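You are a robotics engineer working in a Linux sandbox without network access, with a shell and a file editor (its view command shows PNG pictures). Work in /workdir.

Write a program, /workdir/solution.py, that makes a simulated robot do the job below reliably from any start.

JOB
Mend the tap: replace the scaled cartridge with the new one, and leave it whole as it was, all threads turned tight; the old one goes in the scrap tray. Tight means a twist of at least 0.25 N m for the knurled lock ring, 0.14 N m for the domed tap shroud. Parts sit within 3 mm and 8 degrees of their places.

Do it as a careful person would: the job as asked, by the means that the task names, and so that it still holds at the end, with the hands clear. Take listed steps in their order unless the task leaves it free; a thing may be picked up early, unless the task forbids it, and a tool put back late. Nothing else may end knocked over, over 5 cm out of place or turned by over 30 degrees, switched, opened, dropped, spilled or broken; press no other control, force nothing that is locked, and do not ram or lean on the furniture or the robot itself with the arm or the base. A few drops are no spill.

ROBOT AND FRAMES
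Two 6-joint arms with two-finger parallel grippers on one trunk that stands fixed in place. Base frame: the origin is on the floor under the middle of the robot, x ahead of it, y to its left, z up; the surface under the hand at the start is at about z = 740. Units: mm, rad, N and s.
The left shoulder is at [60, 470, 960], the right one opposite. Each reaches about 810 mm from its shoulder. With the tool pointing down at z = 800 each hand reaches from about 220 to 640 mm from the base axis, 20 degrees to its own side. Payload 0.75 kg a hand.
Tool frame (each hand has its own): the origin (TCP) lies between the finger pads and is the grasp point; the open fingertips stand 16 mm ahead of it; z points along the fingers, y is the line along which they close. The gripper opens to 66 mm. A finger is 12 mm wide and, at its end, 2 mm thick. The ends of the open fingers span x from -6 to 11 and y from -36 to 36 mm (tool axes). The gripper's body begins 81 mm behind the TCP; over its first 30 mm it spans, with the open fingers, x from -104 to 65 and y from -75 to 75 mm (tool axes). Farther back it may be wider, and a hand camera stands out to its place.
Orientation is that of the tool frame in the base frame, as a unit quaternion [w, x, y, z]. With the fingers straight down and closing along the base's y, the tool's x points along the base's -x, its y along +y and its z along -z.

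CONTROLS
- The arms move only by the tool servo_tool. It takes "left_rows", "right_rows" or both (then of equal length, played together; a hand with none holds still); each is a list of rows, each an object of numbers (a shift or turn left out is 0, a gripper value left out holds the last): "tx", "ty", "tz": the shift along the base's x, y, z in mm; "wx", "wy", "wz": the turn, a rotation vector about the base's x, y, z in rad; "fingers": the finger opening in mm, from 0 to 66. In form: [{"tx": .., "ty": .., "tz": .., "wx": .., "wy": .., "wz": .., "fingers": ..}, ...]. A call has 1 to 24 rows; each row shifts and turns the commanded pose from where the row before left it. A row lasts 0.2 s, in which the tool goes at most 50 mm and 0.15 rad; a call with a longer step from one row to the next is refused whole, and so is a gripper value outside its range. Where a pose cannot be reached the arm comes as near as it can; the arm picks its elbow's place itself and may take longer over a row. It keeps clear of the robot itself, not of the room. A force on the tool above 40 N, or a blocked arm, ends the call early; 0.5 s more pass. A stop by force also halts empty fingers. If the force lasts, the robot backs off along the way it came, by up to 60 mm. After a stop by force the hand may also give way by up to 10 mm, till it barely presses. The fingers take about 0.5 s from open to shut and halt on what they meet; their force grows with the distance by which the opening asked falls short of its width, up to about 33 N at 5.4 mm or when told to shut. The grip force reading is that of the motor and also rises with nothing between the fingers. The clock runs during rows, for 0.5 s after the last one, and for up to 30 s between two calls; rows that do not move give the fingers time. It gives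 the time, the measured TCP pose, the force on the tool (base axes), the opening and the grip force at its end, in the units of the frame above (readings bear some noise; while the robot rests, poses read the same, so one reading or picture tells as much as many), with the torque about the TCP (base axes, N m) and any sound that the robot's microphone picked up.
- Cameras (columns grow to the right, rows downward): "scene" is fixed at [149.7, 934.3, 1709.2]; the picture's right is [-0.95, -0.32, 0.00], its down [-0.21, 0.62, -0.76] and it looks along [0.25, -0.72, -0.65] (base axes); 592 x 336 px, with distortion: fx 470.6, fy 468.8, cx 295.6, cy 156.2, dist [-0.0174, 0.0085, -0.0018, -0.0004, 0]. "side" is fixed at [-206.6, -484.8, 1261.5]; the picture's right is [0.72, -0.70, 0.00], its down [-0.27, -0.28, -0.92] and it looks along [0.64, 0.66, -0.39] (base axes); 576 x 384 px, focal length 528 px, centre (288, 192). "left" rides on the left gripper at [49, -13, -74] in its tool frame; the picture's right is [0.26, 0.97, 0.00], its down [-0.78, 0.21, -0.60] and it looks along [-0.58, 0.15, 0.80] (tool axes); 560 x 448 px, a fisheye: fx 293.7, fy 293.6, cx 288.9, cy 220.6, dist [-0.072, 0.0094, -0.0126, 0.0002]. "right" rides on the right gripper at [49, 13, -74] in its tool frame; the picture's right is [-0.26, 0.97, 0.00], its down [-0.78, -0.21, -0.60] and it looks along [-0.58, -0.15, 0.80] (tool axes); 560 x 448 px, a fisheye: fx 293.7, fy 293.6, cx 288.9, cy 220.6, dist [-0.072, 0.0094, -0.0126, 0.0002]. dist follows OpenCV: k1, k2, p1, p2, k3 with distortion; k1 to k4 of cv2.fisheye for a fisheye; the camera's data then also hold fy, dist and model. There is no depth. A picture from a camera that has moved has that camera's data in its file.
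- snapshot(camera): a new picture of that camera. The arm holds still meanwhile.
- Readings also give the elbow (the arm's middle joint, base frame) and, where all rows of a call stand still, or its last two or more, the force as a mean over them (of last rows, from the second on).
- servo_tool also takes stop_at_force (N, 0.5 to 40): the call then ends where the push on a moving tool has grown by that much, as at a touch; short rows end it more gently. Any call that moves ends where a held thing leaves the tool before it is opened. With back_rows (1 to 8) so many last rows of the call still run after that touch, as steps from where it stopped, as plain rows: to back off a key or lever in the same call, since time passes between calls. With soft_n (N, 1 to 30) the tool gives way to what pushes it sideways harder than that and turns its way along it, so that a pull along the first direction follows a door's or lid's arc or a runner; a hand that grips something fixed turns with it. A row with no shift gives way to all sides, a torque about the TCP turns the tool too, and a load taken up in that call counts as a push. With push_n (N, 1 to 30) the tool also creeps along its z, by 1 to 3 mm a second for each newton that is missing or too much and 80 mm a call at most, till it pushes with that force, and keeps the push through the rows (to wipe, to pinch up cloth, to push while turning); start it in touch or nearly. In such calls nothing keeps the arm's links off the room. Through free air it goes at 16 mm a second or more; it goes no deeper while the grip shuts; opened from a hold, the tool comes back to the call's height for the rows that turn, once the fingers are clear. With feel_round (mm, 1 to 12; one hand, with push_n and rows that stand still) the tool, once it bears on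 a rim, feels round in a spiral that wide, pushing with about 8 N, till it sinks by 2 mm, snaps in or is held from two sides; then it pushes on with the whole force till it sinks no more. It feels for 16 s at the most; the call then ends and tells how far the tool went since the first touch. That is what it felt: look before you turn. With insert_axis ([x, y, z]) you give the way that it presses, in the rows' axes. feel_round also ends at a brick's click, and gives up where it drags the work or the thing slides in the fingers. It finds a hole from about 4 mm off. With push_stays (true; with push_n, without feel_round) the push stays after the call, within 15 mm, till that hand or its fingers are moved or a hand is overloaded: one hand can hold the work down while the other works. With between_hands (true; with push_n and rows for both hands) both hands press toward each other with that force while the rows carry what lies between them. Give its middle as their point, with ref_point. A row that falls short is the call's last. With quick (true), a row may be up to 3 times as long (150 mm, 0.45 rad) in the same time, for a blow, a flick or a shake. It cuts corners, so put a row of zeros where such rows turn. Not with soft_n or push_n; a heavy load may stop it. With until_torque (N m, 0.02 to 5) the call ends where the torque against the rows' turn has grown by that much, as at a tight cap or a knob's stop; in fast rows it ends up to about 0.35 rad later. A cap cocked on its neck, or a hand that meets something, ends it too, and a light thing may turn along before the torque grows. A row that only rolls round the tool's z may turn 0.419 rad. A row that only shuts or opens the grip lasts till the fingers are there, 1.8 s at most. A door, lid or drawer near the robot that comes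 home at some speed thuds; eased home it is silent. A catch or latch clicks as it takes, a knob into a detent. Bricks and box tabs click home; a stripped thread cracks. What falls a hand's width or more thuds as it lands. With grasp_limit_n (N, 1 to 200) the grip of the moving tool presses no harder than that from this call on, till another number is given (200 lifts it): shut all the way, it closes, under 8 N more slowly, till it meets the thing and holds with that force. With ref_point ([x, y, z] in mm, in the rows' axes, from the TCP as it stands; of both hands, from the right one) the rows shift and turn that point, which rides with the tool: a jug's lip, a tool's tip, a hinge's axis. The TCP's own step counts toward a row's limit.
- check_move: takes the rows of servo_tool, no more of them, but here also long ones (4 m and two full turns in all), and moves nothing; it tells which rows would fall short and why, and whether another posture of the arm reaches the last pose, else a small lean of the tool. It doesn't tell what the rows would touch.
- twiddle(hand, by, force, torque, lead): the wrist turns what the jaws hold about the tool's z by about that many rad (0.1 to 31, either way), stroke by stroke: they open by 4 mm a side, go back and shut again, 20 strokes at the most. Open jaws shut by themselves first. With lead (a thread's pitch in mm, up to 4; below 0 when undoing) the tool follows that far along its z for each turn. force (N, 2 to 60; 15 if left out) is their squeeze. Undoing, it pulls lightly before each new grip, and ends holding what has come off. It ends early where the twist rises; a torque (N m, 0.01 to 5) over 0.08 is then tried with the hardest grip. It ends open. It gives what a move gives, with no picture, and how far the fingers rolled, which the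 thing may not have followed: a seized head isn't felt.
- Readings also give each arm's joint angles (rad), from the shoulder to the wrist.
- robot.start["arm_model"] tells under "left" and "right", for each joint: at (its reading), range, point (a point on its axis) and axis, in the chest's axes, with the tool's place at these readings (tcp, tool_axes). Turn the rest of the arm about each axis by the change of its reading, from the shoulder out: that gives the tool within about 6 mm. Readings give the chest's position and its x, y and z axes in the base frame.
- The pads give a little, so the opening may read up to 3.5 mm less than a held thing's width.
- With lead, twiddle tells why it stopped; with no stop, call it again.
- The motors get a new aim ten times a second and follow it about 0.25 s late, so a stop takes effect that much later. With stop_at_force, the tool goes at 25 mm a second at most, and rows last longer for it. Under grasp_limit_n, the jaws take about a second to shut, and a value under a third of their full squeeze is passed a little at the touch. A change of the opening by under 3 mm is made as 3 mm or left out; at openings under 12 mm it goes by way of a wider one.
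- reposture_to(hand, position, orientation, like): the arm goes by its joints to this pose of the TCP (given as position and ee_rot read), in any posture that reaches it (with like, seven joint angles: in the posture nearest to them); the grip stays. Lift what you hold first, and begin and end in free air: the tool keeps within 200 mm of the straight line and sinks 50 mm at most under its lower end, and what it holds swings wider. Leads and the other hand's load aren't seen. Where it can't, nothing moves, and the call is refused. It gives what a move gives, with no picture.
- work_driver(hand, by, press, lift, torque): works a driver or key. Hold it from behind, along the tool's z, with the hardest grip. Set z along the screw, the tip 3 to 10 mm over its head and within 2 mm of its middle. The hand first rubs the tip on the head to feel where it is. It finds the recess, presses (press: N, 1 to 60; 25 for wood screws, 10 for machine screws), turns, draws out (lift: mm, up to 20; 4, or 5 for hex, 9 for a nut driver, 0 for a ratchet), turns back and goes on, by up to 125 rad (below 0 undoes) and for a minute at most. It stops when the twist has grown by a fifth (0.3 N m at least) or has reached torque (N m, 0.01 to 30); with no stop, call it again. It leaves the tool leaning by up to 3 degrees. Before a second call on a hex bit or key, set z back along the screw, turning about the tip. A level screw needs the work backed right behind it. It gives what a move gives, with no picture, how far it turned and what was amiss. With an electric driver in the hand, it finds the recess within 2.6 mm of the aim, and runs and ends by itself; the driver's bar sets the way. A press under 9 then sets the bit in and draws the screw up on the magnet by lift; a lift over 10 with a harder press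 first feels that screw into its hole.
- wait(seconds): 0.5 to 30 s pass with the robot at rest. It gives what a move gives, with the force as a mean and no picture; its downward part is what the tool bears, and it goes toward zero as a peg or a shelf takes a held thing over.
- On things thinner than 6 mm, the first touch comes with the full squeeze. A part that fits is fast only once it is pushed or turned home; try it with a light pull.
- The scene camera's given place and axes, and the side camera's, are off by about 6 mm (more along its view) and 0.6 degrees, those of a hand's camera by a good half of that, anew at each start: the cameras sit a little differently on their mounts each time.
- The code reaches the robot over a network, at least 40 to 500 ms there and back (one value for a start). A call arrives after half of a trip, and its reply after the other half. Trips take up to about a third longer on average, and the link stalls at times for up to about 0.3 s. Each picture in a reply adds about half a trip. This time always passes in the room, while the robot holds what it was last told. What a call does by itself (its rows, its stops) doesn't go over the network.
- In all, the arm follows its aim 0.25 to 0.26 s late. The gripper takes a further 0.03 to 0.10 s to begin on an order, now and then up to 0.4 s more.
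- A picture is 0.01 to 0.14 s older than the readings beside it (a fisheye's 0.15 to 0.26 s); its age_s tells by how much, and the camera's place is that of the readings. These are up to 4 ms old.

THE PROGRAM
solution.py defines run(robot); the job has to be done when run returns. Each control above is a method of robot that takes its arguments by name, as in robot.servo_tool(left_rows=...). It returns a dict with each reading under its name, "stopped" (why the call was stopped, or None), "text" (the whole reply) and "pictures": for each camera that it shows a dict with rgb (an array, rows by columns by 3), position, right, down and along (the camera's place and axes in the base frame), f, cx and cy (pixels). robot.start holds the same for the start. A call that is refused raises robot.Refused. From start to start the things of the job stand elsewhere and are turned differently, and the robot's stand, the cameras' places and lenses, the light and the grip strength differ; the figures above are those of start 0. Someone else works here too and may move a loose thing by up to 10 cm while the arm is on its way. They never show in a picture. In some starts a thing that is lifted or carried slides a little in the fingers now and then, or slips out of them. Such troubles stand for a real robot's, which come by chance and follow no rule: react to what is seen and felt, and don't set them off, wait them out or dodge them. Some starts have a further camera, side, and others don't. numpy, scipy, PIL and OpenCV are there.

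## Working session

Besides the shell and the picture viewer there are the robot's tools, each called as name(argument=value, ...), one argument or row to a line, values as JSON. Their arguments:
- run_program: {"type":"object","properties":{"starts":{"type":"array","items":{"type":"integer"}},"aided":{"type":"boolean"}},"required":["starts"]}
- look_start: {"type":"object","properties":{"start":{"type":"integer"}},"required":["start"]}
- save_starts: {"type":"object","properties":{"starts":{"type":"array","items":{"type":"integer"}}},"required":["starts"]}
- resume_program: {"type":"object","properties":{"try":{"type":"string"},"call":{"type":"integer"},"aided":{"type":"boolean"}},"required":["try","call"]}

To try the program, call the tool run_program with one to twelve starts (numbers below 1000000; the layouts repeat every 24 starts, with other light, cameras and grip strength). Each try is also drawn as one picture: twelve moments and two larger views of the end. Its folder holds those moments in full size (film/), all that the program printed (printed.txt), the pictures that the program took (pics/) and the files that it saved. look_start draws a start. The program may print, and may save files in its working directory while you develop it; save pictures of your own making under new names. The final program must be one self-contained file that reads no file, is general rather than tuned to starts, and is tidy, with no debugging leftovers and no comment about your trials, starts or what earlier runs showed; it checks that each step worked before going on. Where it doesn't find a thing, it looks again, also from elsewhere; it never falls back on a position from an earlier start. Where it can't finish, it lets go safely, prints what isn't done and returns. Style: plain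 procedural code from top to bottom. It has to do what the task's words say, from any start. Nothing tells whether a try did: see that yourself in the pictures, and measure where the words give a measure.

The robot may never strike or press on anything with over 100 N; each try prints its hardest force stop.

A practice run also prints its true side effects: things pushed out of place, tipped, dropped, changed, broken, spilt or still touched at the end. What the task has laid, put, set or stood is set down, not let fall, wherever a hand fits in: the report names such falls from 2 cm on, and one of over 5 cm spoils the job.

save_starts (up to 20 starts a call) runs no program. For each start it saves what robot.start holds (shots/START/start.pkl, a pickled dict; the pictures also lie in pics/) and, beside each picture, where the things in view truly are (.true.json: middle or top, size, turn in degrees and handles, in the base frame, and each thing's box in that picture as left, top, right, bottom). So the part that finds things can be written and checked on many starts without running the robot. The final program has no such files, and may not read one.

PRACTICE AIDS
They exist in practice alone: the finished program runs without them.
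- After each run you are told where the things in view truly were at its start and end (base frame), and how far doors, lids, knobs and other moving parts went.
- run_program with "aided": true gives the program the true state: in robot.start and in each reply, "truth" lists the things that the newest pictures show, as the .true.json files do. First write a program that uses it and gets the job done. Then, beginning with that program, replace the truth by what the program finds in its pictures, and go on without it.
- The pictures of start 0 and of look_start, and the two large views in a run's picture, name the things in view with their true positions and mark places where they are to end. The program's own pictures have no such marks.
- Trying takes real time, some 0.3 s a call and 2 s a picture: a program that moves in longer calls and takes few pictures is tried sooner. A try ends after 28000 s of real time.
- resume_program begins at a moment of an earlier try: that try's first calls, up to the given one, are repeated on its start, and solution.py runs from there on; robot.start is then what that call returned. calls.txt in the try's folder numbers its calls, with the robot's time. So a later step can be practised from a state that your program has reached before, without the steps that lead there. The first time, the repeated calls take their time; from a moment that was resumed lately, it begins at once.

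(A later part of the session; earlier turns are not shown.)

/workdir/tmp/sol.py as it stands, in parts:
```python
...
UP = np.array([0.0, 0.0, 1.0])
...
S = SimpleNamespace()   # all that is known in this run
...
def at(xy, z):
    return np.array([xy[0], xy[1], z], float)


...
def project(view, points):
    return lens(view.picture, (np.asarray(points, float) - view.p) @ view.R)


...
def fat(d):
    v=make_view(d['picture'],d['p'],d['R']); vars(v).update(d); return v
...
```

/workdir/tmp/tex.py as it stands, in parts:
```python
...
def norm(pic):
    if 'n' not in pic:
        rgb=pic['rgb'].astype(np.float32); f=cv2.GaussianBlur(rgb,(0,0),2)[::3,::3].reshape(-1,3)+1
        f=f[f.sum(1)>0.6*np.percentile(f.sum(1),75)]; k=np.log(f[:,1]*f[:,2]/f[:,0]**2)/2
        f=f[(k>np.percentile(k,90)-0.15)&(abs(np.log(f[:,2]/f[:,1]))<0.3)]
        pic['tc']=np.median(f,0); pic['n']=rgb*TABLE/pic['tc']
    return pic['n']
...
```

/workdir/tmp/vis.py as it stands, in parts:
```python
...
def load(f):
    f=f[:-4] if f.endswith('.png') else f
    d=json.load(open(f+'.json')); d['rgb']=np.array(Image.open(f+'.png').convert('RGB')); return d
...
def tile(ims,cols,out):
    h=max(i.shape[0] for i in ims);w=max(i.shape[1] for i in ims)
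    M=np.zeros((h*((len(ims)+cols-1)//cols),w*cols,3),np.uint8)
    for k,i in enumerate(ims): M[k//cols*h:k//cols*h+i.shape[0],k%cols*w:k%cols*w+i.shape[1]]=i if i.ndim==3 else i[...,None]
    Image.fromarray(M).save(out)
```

```bash
cd /workdir && ls && cat build.sh && cat src/a_arm.py
```

```text
build.sh
pics
runs
shots
solution.py
src
start0
tmp
#!/bin/bash
# usage: build.sh experiment.py  (dev build)
cd /workdir/src; cat [a-c]_*.py $(ls [d-z]_*.py 2>/dev/null) dev.py > ../tmp/sol.py; cat ../tmp/sol.py ${1:+../$1} > ../solution.py
"""Mend the mixer tap: strip it, swap the cartridge, and build it up again.

Lengths are in mm and angles in rad. Poses are true ones: the program first
measures the errors of the arm and its camera against the pattern of the table.
"""
from types import SimpleNamespace

import cv2
import numpy as np
from scipy.ndimage import map_coordinates
from scipy.optimize import least_squares
from scipy.spatial.transform import Rotation

# ---------------------------------------------------------------- the robot
TABLE = 740.0
UP = np.array([0.0, 0.0, 1.0])
DOWN = np.diag([-1.0, 1.0, -1.0])
LINKS = np.array([[0, 0, 0], [59.55, 0, 300], [300, 0, 0], [0, 0, 0], [0, 0, 0], [199.8, 0, 0]])
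JOINT_LOW = np.array([-3.0, -1.7, 0.42, -3.0, -1.75, -2.95])
JOINT_HIGH = np.array([3.0, 1.19, 3.0, 3.0, 2.1, 2.95])
DEAD_BAND = np.array([5.5, 15.0, 9.0, 1.5, 2.0, 5.0]) / 1000   # friction holds a joint this far from its aim
TIP = 16.0                                                     # fingertips ahead of the TCP
PAD_X = 3.0                                                    # middle of the pads, along the tool's x
OPEN = 66.0

S = SimpleNamespace()   # all that is known in this run


class Trouble(Exception):
    """A step that could not be done."""


def turn(vector):
    return cv2.Rodrigues(np.asarray(vector, float))[0]


def turn_vector(matrix):
    return Rotation.from_matrix(matrix).as_rotvec()


def about_z(angle):
    return turn(UP * angle)


def wrap(angle, period=2 * np.pi):
    return (angle + period / 2) % period - period / 2


def at(xy, z):
    return np.array([xy[0], xy[1], z], float)


def heading(angle):
    return np.array([np.cos(angle), np.sin(angle), 0.0])


def bearing(vector):
    return np.arctan2(vector[1], vector[0])


def apart(a, b):
    return np.hypot(a[0] - b[0], a[1] - b[1])


# ---------------------------------------------------------------- kinematics
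def forward(hand, q):
    """Tool position, tool axes and Jacobian of the ideal arm."""
    side = -1 if hand == "left" else 1
    axes = np.array([[0, 0, side], [0, 1, 0], [0, 1, 0], [side, 0, 0], [0, 1, 0], [side, 0, 0]])
    p, R, points, directions = S.shoulder[hand], np.eye(3), [], []
    for axis, link, angle in zip(axes, LINKS, q - np.array([0, 0, np.pi / 2, 0, 0, 0])):
        points.append(p)
        directions.append(R @ axis)
        R = R @ turn(axis * angle)
        p = p + R @ link
    jacobian = np.r_[np.cross(directions, p - np.array(points)).T, np.transpose(directions)]
    return p, R @ np.array([[0, 0, 1], [0, 1, 0], [-1, 0, 0]]), jacobian


def inverse(hand, p, R, q):
    """Joint angles of the ideal arm for a pose, near q."""
    q, weight = np.array(q, float), np.array([1, 1, 1, 200, 200, 200])
    for _ in range(60):
        here, axes, jacobian = forward(hand, q)
        error = np.r_[p - here, turn_vector(R @ axes.T)] * weight
        if np.linalg.norm(error) < 0.01:
            break
        jacobian = jacobian * weight[:, None]
        step = np.linalg.solve(jacobian.T @ jacobian + 20 * np.eye(6), jacobian.T @ error)
        q += step * min(1, 0.3 / (abs(step).max() + 1e-9))
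        q[2] = max(q[2], 0.22)
    return q


def read_pose(hand):
    w, x, y, z = S.reading[hand + "_ee_rot"]
    return np.array(S.reading[hand + "_position"], float), Rotation.from_quat([x, y, z, w]).as_matrix()


def joints(hand):
    return inverse(hand, *read_pose(hand), np.delete(S.reading[hand + "_joint angles"], 2))


def true_pose(hand, q, errors):
    """The errors: six joint offsets, the camera's shift and turn, the shoulder's shift and turn (mm, mrad)."""
    p, R, _ = forward(hand, q + errors[:6] / 1000)
    lean, shoulder = turn(errors[15:] / 1000), S.shoulder[hand]
    return shoulder + errors[12:15] + lean @ (p - shoulder), lean @ R


def tool(hand):
    return true_pose(hand, joints(hand), S.errors[hand])


def joints_for(hand, p, R, near):
    """The joint readings at which the tool truly has this pose."""
    errors, shoulder = S.errors[hand], S.shoulder[hand]
    lean, offsets = turn(errors[15:] / 1000).T, errors[:6] / 1000
    return inverse(hand, shoulder + lean @ (p - shoulder - errors[12:15]), lean @ R, near + offsets) - offsets


def outward(hand, xy):
    return bearing(at(xy, 0) - S.shoulder[hand])


def hand_axes(hand, xy, roll=0.0, lean=0.0):
    """Fingers down, rolled from the plane of the arm and leaning away from the shoulder."""
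    return about_z(outward(hand, xy)) @ turn([0, -lean, 0]) @ about_z(roll) @ DOWN


def posture(hand, p, R):
    """The joint readings for a pose with the elbow up and the forearm unrolled."""
    side = -1 if hand == "left" else 1
    out = outward(hand, p - 200 * R[:, 2])
    roll = wrap(np.arctan2(R[1, 1], R[0, 1]) - np.pi / 2 - out)
    return joints_for(hand, p, R, np.array([side * out, 0.6, 1.1, 0, 1.3, -side * roll]))


def reachable(hand, p, R):
    q = posture(hand, p, R)
    inside = np.all(q > JOINT_LOW) and np.all(q < JOINT_HIGH) and q[4] > 0.2
    return bool(inside and np.linalg.norm(true_pose(hand, q, S.errors[hand])[0] - p) < 0.5)


# ---------------------------------------------------------------- motion
def servo(hand, rows, **options):
    for first in range(0, len(rows), 24):
        S.reading = S.robot.servo_tool(**{hand + "_rows": rows[first:first + 24]}, **options)
        if S.reading["stopped"]:
            break
    return S.reading["stopped"]


def row(shift, spin=(0, 0, 0)):
    return dict(zip(("tx", "ty", "tz", "wx", "wy", "wz"), map(float, (*shift, *spin))))


def aim_pose(hand, q, slack):
    """The pose that has to be commanded for the joints to rest at q under their weight."""
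    radius = 306 * np.sin(q[1] + 0.196) + 300 * np.sin(q[1] + q[2])
    sag = np.array([0, 0.07 * (radius - 200), 0, 0, 10, 0]) / 1000
    return forward(hand, q + slack - sag)[:2]


def follow(hand, path, rest=1, **options):
    """Lead the joints along a path, a row for each point, taking up their dead bands as they reverse."""
    q, slack = joints(hand), S.slack[hand]
    first, aims = q, [aim_pose(hand, q, slack)]
    for index, ahead in enumerate(path):
        moving = abs(ahead - q) * len(path) > 0.0004
        wanted = np.where(moving, DEAD_BAND * np.sign(ahead - q), slack * 0.7 ** (1 / len(path)))
        if index == 0 and len(path) > 1:
            aims.append(aim_pose(hand, q, wanted))
        q, slack = ahead, wanted
        aims.append(aim_pose(hand, q, slack))
    rows = []
    for (p0, R0), (p1, R1) in zip(aims, aims[1:]):
        shift, spin = p1 - p0, turn_vector(R1 @ R0.T)
        pieces = int(max(np.linalg.norm(shift) / 49, np.linalg.norm(spin) / 0.148)) + 1
        rows += [row(shift / pieces, spin / pieces)] * pieces
    stopped = servo(hand, rows + [{}] * rest, **options)
    lag = np.clip(q + slack - joints(hand), -DEAD_BAND, DEAD_BAND)
    S.slack[hand] = np.zeros(6) if stopped else np.where(abs(q - first) > 0.06, slack, lag)
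    return stopped


def move(hand, p, R=None, step=35.0, rest=1, **options):
    """Go straight to a pose, by at most so many mm in a row, turning the way that the wrist allows."""
    q = joints(hand)
    p0, R0 = true_pose(hand, q, S.errors[hand])
    R = R0 if R is None else R
    roll = wrap(bearing(R[:, 1]) - bearing(R0[:, 1]))
    if abs(roll) > 1.0:
        goal = posture(hand, p, R)
        side = -1 if hand == "left" else 1
        expected = side * ((goal[0] - q[0]) - (goal[5] - q[5]))
        roll = expected + wrap(roll - expected)
    lean = turn_vector(R @ (about_z(roll) @ R0).T)
    count = int(max(np.linalg.norm(p - p0) / step, (abs(roll) + np.linalg.norm(lean)) / 0.135)) + 1
    path = []
    for part in np.arange(1, count + 1) / count:
        q = joints_for(hand, p0 + part * (p - p0), turn(part * lean) @ about_z(part * roll) @ R0, q)
        path.append(q)
    return follow(hand, path, rest, **options)


def pose_error(hand, p, R):
    here, axes = tool(hand)
    return np.r_[p - here, turn_vector(R @ axes.T)]


def trim(hand, p, R, across=0.6, along=1.0, angle=0.016, tries=10):
    """Close in on a pose in free air; the wrist, which sticks least, makes the finest steps."""
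    weight = np.array([1, 1, 0.5, 30, 30, 30])
    for _ in range(tries):
        error = pose_error(hand, p, R)
        if np.hypot(*error[:2]) < across and abs(error[2]) < along and np.linalg.norm(error[3:]) < angle:
            return True
        q = joints(hand)
        jacobian = forward(hand, q)[2]
        for used in ([3, 4, 5], [2, 3, 4, 5], [0, 2, 3, 4, 5], [0, 1, 2, 3, 4, 5]):
            step = np.zeros(6)
            step[used] = np.linalg.lstsq(jacobian[:, used] * weight[:, None], error * weight, rcond=0.004)[0]
            left = error - jacobian @ step
            if abs(left[2]) < 0.7 * along and np.linalg.norm(left[3:]) < 0.7 * angle:
                break
        follow(hand, [q + 0.85 * step])
    return False


def set_fingers(hand, opening, **options):
    servo(hand, [{"fingers": float(np.clip(opening, 0, OPEN))}, {}], **options)
    return S.reading[hand + "_grip_width"]
```

```bash
cd /workdir && cat src/b_cam.py && cat src/dev.py && cat tmp/e1.py
```

```text
# ---------------------------------------------------------------- cameras
TABLE_COLOUR = np.float32([100, 145, 150])
CHART_ORIGIN = np.array([160, -380])     # the chart of the table's pattern has one pixel a mm
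CHART_SIZE = (600, 980)
ERROR_SPREAD = np.r_[20, 15, 15, 50, 40, 50, [4] * 3, [7] * 3, [5] * 3, 8, 8, 1]


def given_pose(picture):
    u, _, v = np.linalg.svd(np.array([picture["right"], picture["down"], picture["along"]], float).T)
    return np.array(picture["position"], float), u @ v


def camera_pose(hand, q, errors):
    p, R = true_pose(hand, q, errors)
    offset, axes = S.mount[hand]
    return p + R @ (offset + errors[6:9]), R @ turn(errors[9:12] / 1000) @ axes


def lens(picture, points):
    """Pixels of points that are given in the camera's axes."""
    x, y, z = np.moveaxis(np.asarray(points, float), -1, 0)
    k = picture.get("dist", np.zeros(5))
    if picture.get("model") == "fisheye":
        radius = np.hypot(x, y) + 1e-9
        angle = np.minimum(np.arctan2(radius, z), 1.3)
        scale = angle * np.polyval([k[3], k[2], k[1], k[0], 1], angle ** 2) / radius
    else:
        z = np.maximum(z, 1)
        scale = np.polyval([k[1], k[0], 1], np.minimum((x * x + y * y) / z ** 2, 2)) / z
    return np.stack([picture["f"] * x * scale + picture["cx"],
                     picture.get("fy", picture["f"]) * y * scale + picture["cy"]], -1)


def project(view, points):
    return lens(view.picture, (np.asarray(points, float) - view.p) @ view.R)


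def sample(image, pixels, outside=0.0):
    """Values of an image at a two-dimensional array of pixels."""
    pixels = pixels.astype(np.float32)
    return cv2.remap(image, pixels[..., 0], pixels[..., 1], cv2.INTER_LINEAR, borderValue=(outside,) * 3)


def blur(image, sigma):
    return cv2.GaussianBlur(image.astype(np.float32), (0, 0), sigma)


def make_view(picture, p, R):
    """A picture with its pose; the colours are scaled so that the table always looks the same."""
    rgb = picture["rgb"].astype(np.float32)
    pixels = blur(rgb, 2)[::3, ::3].reshape(-1, 3) + 1
    pixels = pixels[pixels.sum(1) > 0.6 * np.percentile(pixels.sum(1), 75)]
    pixels = pixels[abs(np.log(pixels[:, 2] / pixels[:, 1])) < 0.25]
    teal = np.log(pixels[:, 1] * pixels[:, 2] / pixels[:, 0] ** 2) / 2
    rgb *= TABLE_COLOUR / np.median(pixels[teal > np.percentile(teal, 90) - 0.15], 0)
    r, g, b = np.moveaxis(np.log((blur(rgb, 1.5) + 3) / (TABLE_COLOUR + 3)), -1, 0)
    other = (abs(r - (g + b) / 2) > 0.2) | (abs(b - g) > 0.1) | (g < -0.6) | (g > 0.4)
    _, labels, stats, _ = cv2.connectedComponentsWithStats(other.astype(np.uint8))
    bare = (~other | (stats[:, 4] < 80)[labels]).astype(np.float32)
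    return SimpleNamespace(picture=picture, p=p, R=R, rgb=rgb, bare=bare)


def snap(hand):
    picture = S.robot.snapshot(camera=hand)["pictures"][hand]
    p, R = given_pose(picture)
    if hand not in S.mount:
        tcp, axes = read_pose(hand)
        S.mount[hand] = ((p - tcp) @ axes, axes.T @ R)
    offset, axes = S.mount[hand]
    q = inverse(hand, p - R @ axes.T @ offset, R @ axes.T, joints(hand))
    view = make_view(picture, *camera_pose(hand, q, S.errors[hand]))
    view.hand, view.q, view.opening = hand, q, S.reading[hand + "_grip_width"]
    return view


# ---------------------------------------------------------------- the table's pattern as a ruler
def table_pixels(view):
    """For each cell of the chart its pixel in the view, and how finely the view resolves it."""
    cells = np.stack(np.meshgrid(*(np.arange(0, n, 4) + 1.5 for n in CHART_SIZE), indexing="ij"), -1) + CHART_ORIGIN
    local = (np.dstack([cells, np.full(cells.shape[:2], TABLE)]) - view.p) @ view.R
    distance = np.linalg.norm(local, axis=2)
    grain = distance ** 2 / (view.p[2] - TABLE) / view.picture["f"]
    fineness = (local[..., 2] > 0.5 * distance) * (grain < 2.4) / (0.6 + grain ** 2)
    return (cv2.resize(a.astype(np.float32), CHART_SIZE[::-1]) for a in (lens(view.picture, local), fineness))


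def table_pattern(view):
    """The mottling of the bare table as seen from above, and a weight for each cell."""
    pixels, fineness = table_pixels(view)
    inner = cv2.erode(view.bare, np.ones((7, 7)), borderType=cv2.BORDER_CONSTANT, borderValue=0)
    mask = ((sample(inner, pixels) > 0.9) & (fineness > 0.05)).astype(np.float32)
    grey = sample(blur(np.log(view.rgb @ np.float32([0.5, 0.3, 0.2]) + 5), 0.5), pixels) * mask
    fine, broad = (blur(grey, sigma) / (blur(mask, sigma) + 1e-4) for sigma in (1.2, 5))
    return np.clip(fine - broad, -0.05, 0.08) * mask, fineness * mask


def match_patterns(first, second, reach, half=16, spacing=20):
    """Pairs of table points at which two patterns show the same patch."""
    shared = cv2.blur(((first[1] > 0) & (second[1] > 0)).astype(np.float32), (2 * half + 1,) * 2)
    wide, pairs = half + reach, []
    for i, j in np.argwhere(shared[wide:-wide:spacing, wide:-wide:spacing] > 0.93) * spacing + wide:
        score = cv2.matchTemplate(second[0][i - wide:i + wide + 1, j - wide:j + wide + 1],
                                  first[0][i - half:i + half + 1, j - half:j + half + 1], cv2.TM_CCOEFF_NORMED)
        a, b = np.unravel_index(score.argmax(), score.shape)
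        if score[a, b] < 0.5 or not (0 < a < 2 * reach and 0 < b < 2 * reach):
            continue
        shift = [k - reach + (s[2] - s[0]) / (2 * (2 * s[1] - s[0] - s[2]) + 1e-9)
                 for k, s in ((a, score[a - 1:a + 2, b]), (b, score[a, b - 1:b + 2]))]
        pairs.append([[i, j], [i + shift[0], j + shift[1]]])
    pairs = np.reshape(pairs, (-1, 2, 2)) + CHART_ORIGIN
    return np.dstack([pairs, np.full((len(pairs), 2), TABLE)])


def on_table(p, R, rays):
    rays = rays @ R.T
    return (p + rays * (TABLE - p[2]) / rays[:, 2:])[:, :2]


def robust_fit(misfit, prior, start, scales):
    """Least squares in which misfits beyond a scale, which shrinks from round to round, count little."""
    x = np.array(start, float)
    for scale in scales:
        r = np.r_[misfit(x), prior(x)]
        slopes = np.array([np.r_[misfit(x + step), prior(x + step)] - r for step in np.eye(len(x)) * 1e-3]).T * 1e3
        weight = 1 / (1 + (r / scale) ** 2)
        weight[len(r) - len(prior(x)):] = 1
        x -= np.linalg.solve(slopes.T @ (slopes * weight[:, None]) + 1e-9 * np.eye(len(x)), slopes.T @ (weight * r))
    return x


def tie_views(view, others, reach):
    """Lines of sight to the same table points, between a view and those that overlap it most."""
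    pattern = table_pattern(view)
    patterns = [table_pattern(other) for other in others]
    overlap = [((pattern[1] > 0) & (second[1] > 0)).sum() for second in patterns]
    ties = []
    for k in np.argsort(overlap)[::-1][:4]:
        pairs = match_patterns(pattern, patterns[k], reach, spacing=28)
        other = others[k]
        ties.append((view, other, (pairs[:, 0] - view.p) @ view.R, (pairs[:, 1] - other.p) @ other.R))
    return ties


def finger_edges(hand, views):
    """Lines of sight to the end edges of the open fingers, each with the side that it belongs to."""
    grey = blur(np.percentile([view.rgb.mean(2) for view in views], 60, axis=0), 0.8)
    offset, axes = S.mount[hand]
    errors, found = S.errors[hand], []
    offset, axes = offset + errors[6:9], turn(errors[9:12] / 1000) @ axes
    for side in (-1, 1):
        x, y = np.meshgrid(np.linspace(1.5, 5.5, 5), side * np.arange(29, 38, 0.05), indexing="ij")
        rays = (np.dstack([x, y, np.full(x.shape, TIP)]) - offset) @ axes
        profile = sample(grey, lens(views[0].picture, rays)).mean(0)
        fall = np.clip(profile[:-8] - profile[8:], 0, None)
        fall = np.clip(fall - 0.6 * fall.max(), 0, None)
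        found.append((side, rays[2, 4 + int(round(fall @ np.arange(len(fall)) / (fall.sum() + 1e-9)))]))
    return found


def fit_errors(hand, views, ties, edges, scales):
    """Find the arm's errors from the table points that its views share. Returns the share of them that agree."""
    def misfit(errors):
        poses = {id(view): camera_pose(hand, view.q, errors) for view in views}
        gaps = [on_table(*poses[id(a)], rays_a) - on_table(*poses.get(id(b), (b.p, b.R)), rays_b)
                for a, b, rays_a, rays_b in ties]
        return np.concatenate(gaps).ravel()

    def prior(errors):
        offset, axes = S.mount[hand][0] + errors[6:9], turn(errors[9:12] / 1000) @ S.mount[hand][1]
        gaps = [offset[1] + (axes @ ray)[1] * (TIP - offset[2]) / (axes @ ray)[2] - side * views[0].opening / 2
                for side, ray in edges]
        return np.r_[1.5 * errors / ERROR_SPREAD, 6 * np.array(gaps)]

    S.errors[hand] = robust_fit(misfit, prior, S.errors[hand], scales)
    for view in views:
        view.p, view.R = camera_pose(hand, view.q, S.errors[hand])
    return np.mean(abs(misfit(S.errors[hand])) < 0.8)


def survey(hand, poses):
    """Take pictures from these poses and refine the arm's errors with each."""
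    views = [view for view in S.views if view.hand == hand]
    for p, R in poses:
        move(hand, p, R, rest=3)
        view = snap(hand)
        if S.views:
            S.ties[hand] += tie_views(view, S.views, 26)
        S.views.append(view)
        views.append(view)
        if len(S.views) > 1:
            fit_errors(hand, views, S.ties[hand], [], (10, 5, 3, 1.5, 1))


def finish_survey(hand):
    """Match all of an arm's views closely, bring in its fingertips, and draw the chart."""
    views = [view for view in S.views if view.hand == hand]
    for reach in (8, 4):
        S.ties[hand] = [tie for view in views for tie in tie_views(view, [v for v in S.views if v is not view], reach)]
        agreeing = fit_errors(hand, views, S.ties[hand], finger_edges(hand, views), (2, 1, 0.5, 0.5))
    count = sum(len(tie[2]) for tie in S.ties[hand])
    if agreeing < 0.7 or count < 100:
        raise Trouble("the %s arm could not be measured against the table" % hand)
    for view in views:
        add_to_chart(view)
    return agreeing, count


def add_to_chart(view):
    pattern, weight = table_pattern(view)
    total = S.chart[1] + weight
    S.chart = ((S.chart[0] * S.chart[1] + pattern * weight) / (total + 1e-9), total)


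def look(hand):
    """A new picture from the hand, its pose refined against the chart."""
    view = snap(hand)
    pairs = match_patterns(table_pattern(view), S.chart, 7, spacing=14)
    view.drift = np.zeros(6)
    if len(pairs) >= 8:
        rays = (pairs[:, 0] - view.p) @ view.R
        view.drift = robust_fit(
            lambda x: (on_table(view.p + x[:3], turn(x[3:] / 1000) @ view.R, rays) - pairs[:, 1, :2]).ravel(),
            lambda x: x * [1, 1, 1, 0.3, 0.3, 0.3], np.zeros(6), (3, 1, 0.5, 0.5))
        view.p, view.R = view.p + view.drift[:3], turn(view.drift[3:] / 1000) @ view.R
    return view


def begin(robot):
    S.robot, S.reading = robot, robot.start
    hands = ("left", "right")
    chest = np.array(robot.start["chest position"], float).round()
    S.shoulder = {hand: chest + robot.start["arm_model"][hand]["point"][1] for hand in hands}
    S.errors = {hand: np.zeros(18) for hand in hands}
    S.slack = {hand: np.zeros(6) for hand in hands}
    S.ties = {hand: [] for hand in hands}
    S.mount, S.views = {}, []
    S.chart = (np.zeros(CHART_SIZE, np.float32), np.zeros(CHART_SIZE, np.float32))


# ---- development helpers
import pickle, os, time
np.set_printoptions(suppress=True,precision=2,linewidth=200)
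LOG=[]; VIEWS=[]
class Rec:
    def __init__(s,robot,n0=0):
        s.r=robot; s.start=robot.start; s.Refused=robot.Refused; s.n=n0; s.truth={}
    def __getattr__(s,n):
        def f(**k):
            r=getattr(s.r,n)(**k); s.n+=1
            LOG.append((s.n,n,k,{a:b for a,b in r.items() if a!='pictures'}))
            for t in r.get('truth',[]) or []:
                if 'centre' in t: s.truth[t['name']]=t
            return r
        return f
def slim(v):
    d=dict(vars(v)); d.pop('rgb',None); d.pop('bare',None); d['picture']=dict(d['picture']); return d
def fat(d):
    v=make_view(d['picture'],d['p'],d['R']); vars(v).update(d); return v
_look=look
def look(hand,tag=''):
    v=_look(hand); v.tag=tag; v.n=S.robot.n; v.tool=tool(hand); v.truth=dict(S.robot.truth); VIEWS.append(slim(v)); return v
def checkpoint(name):
    d={k:v for k,v in vars(S).items() if k not in('robot','views','ties','reading')}
    pickle.dump((S.robot.n,d,[slim(v) for v in S.views]),open('ck_%s.pkl'%name,'wb')); print('CK',name,S.robot.n)
def restore(robot,path):
    n,d,views=pickle.load(open(path,'rb')); vars(S).update(d); S.views=[fat(v) for v in views]; S.ties={'left':[],'right':[]}
    S.robot=Rec(robot,n); S.reading=robot.start
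    if 'left_position' not in S.reading: S.reading=S.robot.wait(seconds=0.5)
def dump():
    pickle.dump(LOG,open('log.pkl','wb')); pickle.dump(VIEWS,open('views.pkl','wb'))
def show(tag,h='left'):
    r=S.reading; p,R=tool(h)
    print('%s #%d'%(tag,S.robot.n),'p',p.round(1),'tilt',np.degrees(R[:2,2]).round(1),'yaw %.1f'%np.degrees(bearing(-R[:,0])),'F',r[h+'_ft_force'],'M',r[h+'_moment'],'w',r[h+'_grip_width'],r[h+'_gripper_force'],r['stopped'] or '',extra(r))
def extra(r):
    return ' | '.join(l for l in r['text'].split('\n') if not l.startswith(('time','left_','right_','chest','left joints','right joints','truth')))[:300]
def run(robot):
    begin(Rec(robot)); h='left'; t0=time.process_time()
    move('right',np.array([300,-300,1040.]),hand_axes('right',(300,-300)))
    P=lambda x,y,z,roll,lean=0:(np.array([x,y,z],float),hand_axes(h,(x,y),roll,lean))
    survey(h,[P(380,260,1050,0.3),P(380,170,1050,0.3),P(400,70,1030,0.3,0.1),P(430,140,1000,-0.7)]); print(S.errors[h])
    survey(h,[P(470,135,965,-0.5),P(470,135,965,0.7),P(470,135,965,2.0),P(420,330,960,1.0),P(380,380,860,0),P(440,400,860,-1.2,0.25)]); print(S.errors[h])
    print(finish_survey(h),S.errors[h],time.process_time()-t0)
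    move(h,np.array([420,300,980.]),DOWN); move(h,np.array([470,135,980.]),DOWN,rest=2)
    checkpoint('cal')
    for p,R in (P(470,135,950,0.7),P(470,135,950,-0.5),P(470,135,950,2.0),P(330,30,950,0),P(330,30,850,0)):
        move(h,p,R); e=pose_error(h,p,R); n=S.robot.n; ok=trim(h,p,R); v=look(h); print(e*[1,1,1,1e3,1e3,1e3],ok,S.robot.n-n-1,v.drift)
    dump()
```

View /workdir/start0/pics/000_scene.png

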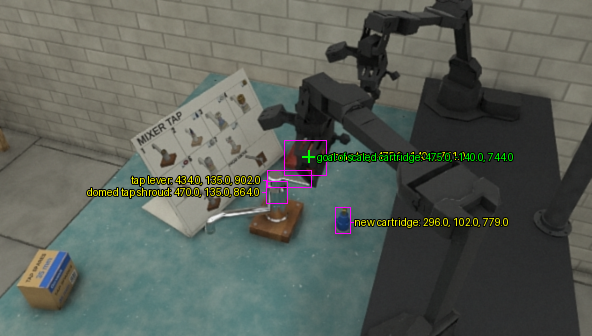

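View /workdir/start0/pics/000_left.png

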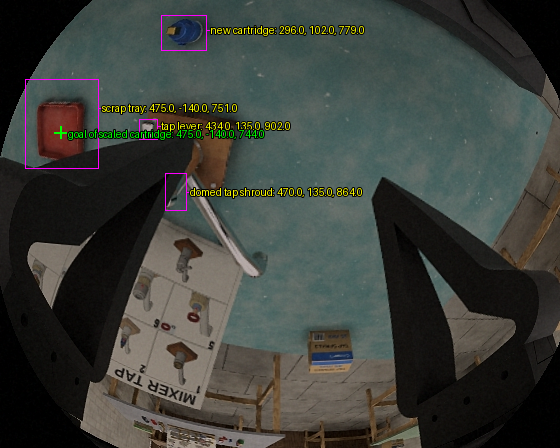

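```bash
cd /workdir && ls runs runs/007_start2 runs/007_start2/pics; cat tmp/vis.py; cat tmp/mont.py; cat start0/pics/000_scene.true.json 2>/dev/null | head -50; cat shots/2/*scene*.true.json shots/2/pics/*scene*.true.json 2>/dev/null | head -80
```

```text
runs:
003_start2
004_start2
005_start2
006_start0
006_start11
006_start12
006_start6
007_start11
007_start2

runs/007_start2:
calls.txt
ck_cal.pkl
film
film.png
log.pkl
pics
printed.txt
solution.py
views.pkl

runs/007_start2/pics:
000_left.json
000_left.png
000_right.json
000_right.png
000_scene.json
000_scene.png
000_side.json
000_side.png
003_left.json
003_left.png
006_left.json
006_left.png
008_left.json
008_left.png
011_left.json
011_left.png
013_left.json
013_left.png
016_left.json
016_left.png
018_left.json
018_left.png
021_left.json
021_left.png
023_left.json
023_left.png
026_left.json
026_left.png
034_left.json
034_left.png
042_left.json
042_left.png
046_left.json
046_left.png
051_left.json
051_left.png
056_left.json
056_left.png
import numpy as np, json, cv2
from PIL import Image
from scipy.spatial.transform import Rotation as Rot
from scipy.optimize import least_squares
def load(f):
    f=f[:-4] if f.endswith('.png') else f
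    d=json.load(open(f+'.json')); d['rgb']=np.array(Image.open(f+'.png').convert('RGB')); return d
def cpose(pic):
    R=np.array([pic['right'],pic['down'],pic['along']],float).T
    u,_,v=np.linalg.svd(R); return np.array(pic['position'],float),u@v
def proj_c(pic,X):
    X=np.atleast_2d(X); d=pic.get('dist'); 
    if pic.get('model')=='fisheye':
        r=np.hypot(X[:,0],X[:,1])+1e-12; t=np.arctan2(r,X[:,2]); t2=t*t
        s=t*(1+t2*(d[0]+t2*(d[1]+t2*(d[2]+t2*d[3]))))/r; x,y=X[:,0]*s,X[:,1]*s
    else:
        x,y=X[:,0]/X[:,2],X[:,1]/X[:,2]
        if d is not None:
            r2=x*x+y*y; k=1+r2*(d[0]+r2*(d[1]+r2*d[4])); x,y=x*k+2*d[2]*x*y+d[3]*(r2+2*x*x),y*k+d[2]*(r2+2*y*y)+2*d[3]*x*y
    return np.c_[pic['f']*x+pic['cx'],pic.get('fy',pic['f'])*y+pic['cy']]
def proj(pic,X,cp=None):
    p,R=cp or cpose(pic); return proj_c(pic,(np.atleast_2d(X)-p)@R)
def rays_c(pic,uv):
    uv=np.atleast_2d(uv).astype(float); x=(uv[:,0]-pic['cx'])/pic['f']; y=(uv[:,1]-pic['cy'])/pic.get('fy',pic['f']); d=pic.get('dist')
    if pic.get('model')=='fisheye':
        td=np.hypot(x,y)+1e-12; t=td.copy()
        for _ in range(12):
            t2=t*t; t=np.minimum(td/(1+t2*(d[0]+t2*(d[1]+t2*(d[2]+t2*d[3])))),1.35)
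        return np.c_[x/td*np.sin(t),y/td*np.sin(t),np.cos(t)]
    if d is not None:
        x,y=cv2.undistortPoints(np.c_[x,y][:,None],np.eye(3),np.array(d,float))[:,0].T
    v=np.c_[x,y,np.ones_like(x)]; return v/np.linalg.norm(v,axis=1)[:,None]
def onplane(pic,uv,z,cp=None):
    p,R=cp or cpose(pic); r=rays_c(pic,uv)@R.T; return p+r*((z-p[2])/r[:,2])[:,None]
def ortho(pic,c,z,half,res,cp=None):
    g=np.arange(-half,half+1e-6,res); X,Y=np.meshgrid(-g,-g,indexing='ij')
    P=np.c_[X.ravel()+c[0],Y.ravel()+c[1],np.full(X.size,z)]
    uv=proj(pic,P,cp).reshape(*X.shape,2).astype(np.float32)
    return cv2.remap(pic['rgb'],uv[...,0],uv[...,1],cv2.INTER_CUBIC)
def tile(ims,cols,out):
    h=max(i.shape[0] for i in ims);w=max(i.shape[1] for i in ims)
    M=np.zeros((h*((len(ims)+cols-1)//cols),w*cols,3),np.uint8)
    for k,i in enumerate(ims): M[k//cols*h:k//cols*h+i.shape[0],k%cols*w:k%cols*w+i.shape[1]]=i if i.ndim==3 else i[...,None]
    Image.fromarray(M).save(out)
import sys,glob
from PIL import Image,ImageDraw
def mont(files,out,cols=3,rot=False,crop=None,scale=1):
    ims=[]
    for f in files:
        im=Image.open(f).convert('RGB')
        if crop: im=im.crop(crop)
        if rot: im=im.rotate(180)
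        if scale!=1: im=im.resize((int(im.width*scale),int(im.height*scale)),Image.LANCZOS)
        ImageDraw.Draw(im).text((3,3),f.split('/')[-1][:-4],fill=(255,255,0)); ims.append(im)
    w=max(i.width for i in ims);h=max(i.height for i in ims)
    M=Image.new('RGB',(w*cols,h*((len(ims)+cols-1)//cols)))
    for k,im in enumerate(ims): M.paste(im,((k%cols)*w,(k//cols)*h))
    M.save(out)
{"time_s": 0.0, "things": [{"name": "new cartridge", "centre": [477.0, -20.0, 779.0], "size": [35.0, 38.0, 78.0], "yaw": 154.0, "tilt": 0, "foot_top_z": [740.0, 818.0], "box": [288, 161, 304, 192]}, {"name": "domed tap shroud", "centre": [470.0, 135.0, 864.0], "size": [52.0, 52.0, 47.0], "yaw": -90.0, "tilt": 0, "foot_top_z": [840.0, 887.0], "box": [250, 194, 283, 225]}, {"name": "tap lever", "centre": [434.0, 135.0, 902.0], "size": [40.0, 112.0, 25.0], "yaw": -90.0, "tilt": 0, "foot_top_z": [889.0, 914.0], "box": [253, 176, 320, 204]}, {"name": "scrap tray", "top": [475.0, -140.0, 744.0], "size": [120.0, 100.0], "yaw": -90.0}, {"name": "scrap tray", "centre": [475.0, -140.0, 751.0], "size": [130.0, 110.0, 22.0], "yaw": -90.0, "tilt": 0, "foot_top_z": [740.0, 762.0], "box": [283, 125, 346, 177]}, {"name": "tap leaflet", "centre": [710.0, 14.0, 873.0], "size": [420.0, 193.0, 265.0], "yaw": -104.0, "tilt": 0, "foot_top_z": [740.0, 1005.0], "box": [45, 17, 282, 260]}]}
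```

```bash
cd /workdir && cat > tmp/off.py <<'EOF'
# offline helpers on top of the solution library
import sys,pickle,glob,json
sys.path.insert(0,'/workdir/tmp')
exec(open('/workdir/tmp/sol.py').read())
from PIL import Image,ImageDraw
from vis import tile
def loadck(path):
    n,d,views=pickle.load(open(path,'rb')); vars(S).update(d); S.views=[fat(v) for v in views]; return S.views
def loadviews(run):
    return [fat(v) for v in pickle.load(open('/workdir/runs/%s/views.pkl'%run,'rb'))]
def u8(a,g=1.0): return np.clip(a*g,0,255).astype(np.uint8)
def top(v,c,z,half,res,cubic=True):
    g=np.arange(-half,half+1e-6,res); X,Y=np.meshgrid(-g,-g,indexing='ij')
    uv=project(v,np.dstack([X+c[0],Y+c[1],np.full(X.shape,z)])).astype(np.float32)
    return cv2.remap(v.rgb,uv[...,0],uv[...,1],cv2.INTER_CUBIC)
def side(v,c,z0,z1,half,res):
    # vertical plane through c facing the camera
    d=at(c,0)-at(v.p,0); d/=np.linalg.norm(d); r=np.cross(d,UP)
    U,Z=np.meshgrid(np.arange(-half,half+1e-6,res),np.arange(z1,z0-1e-6,-res))
    uv=project(v,at(c,0)+U[...,None]*r+Z[...,None]*UP).astype(np.float32)
    return cv2.remap(v.rgb,uv[...,0],uv[...,1],cv2.INTER_CUBIC)
def label(im,t):
    im=np.ascontiguousarray(im); cv2.putText(im,str(t),(3,14),cv2.FONT_HERSHEY_SIMPLEX,0.45,(255,255,0),1,cv2.LINE_AA); return im
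EOF
./build.sh tmp/e1.py; cat > tmp/t1.py <<'EOF'
from off import *
V=loadck('/workdir/runs/007_start2/ck_cal.pkl')
tile([label(u8(top(v,(470,135),768.5,90,0.5)),i) for i,v in enumerate(V)]+[label(u8(top(v,(470,135),768.5,90,0.5)),'L') for v in loadviews('007_start2')[:2]],4,'/workdir/tmp/a.png')
EOF
cd tmp && python3 t1.py
```

```text
(no output)
```

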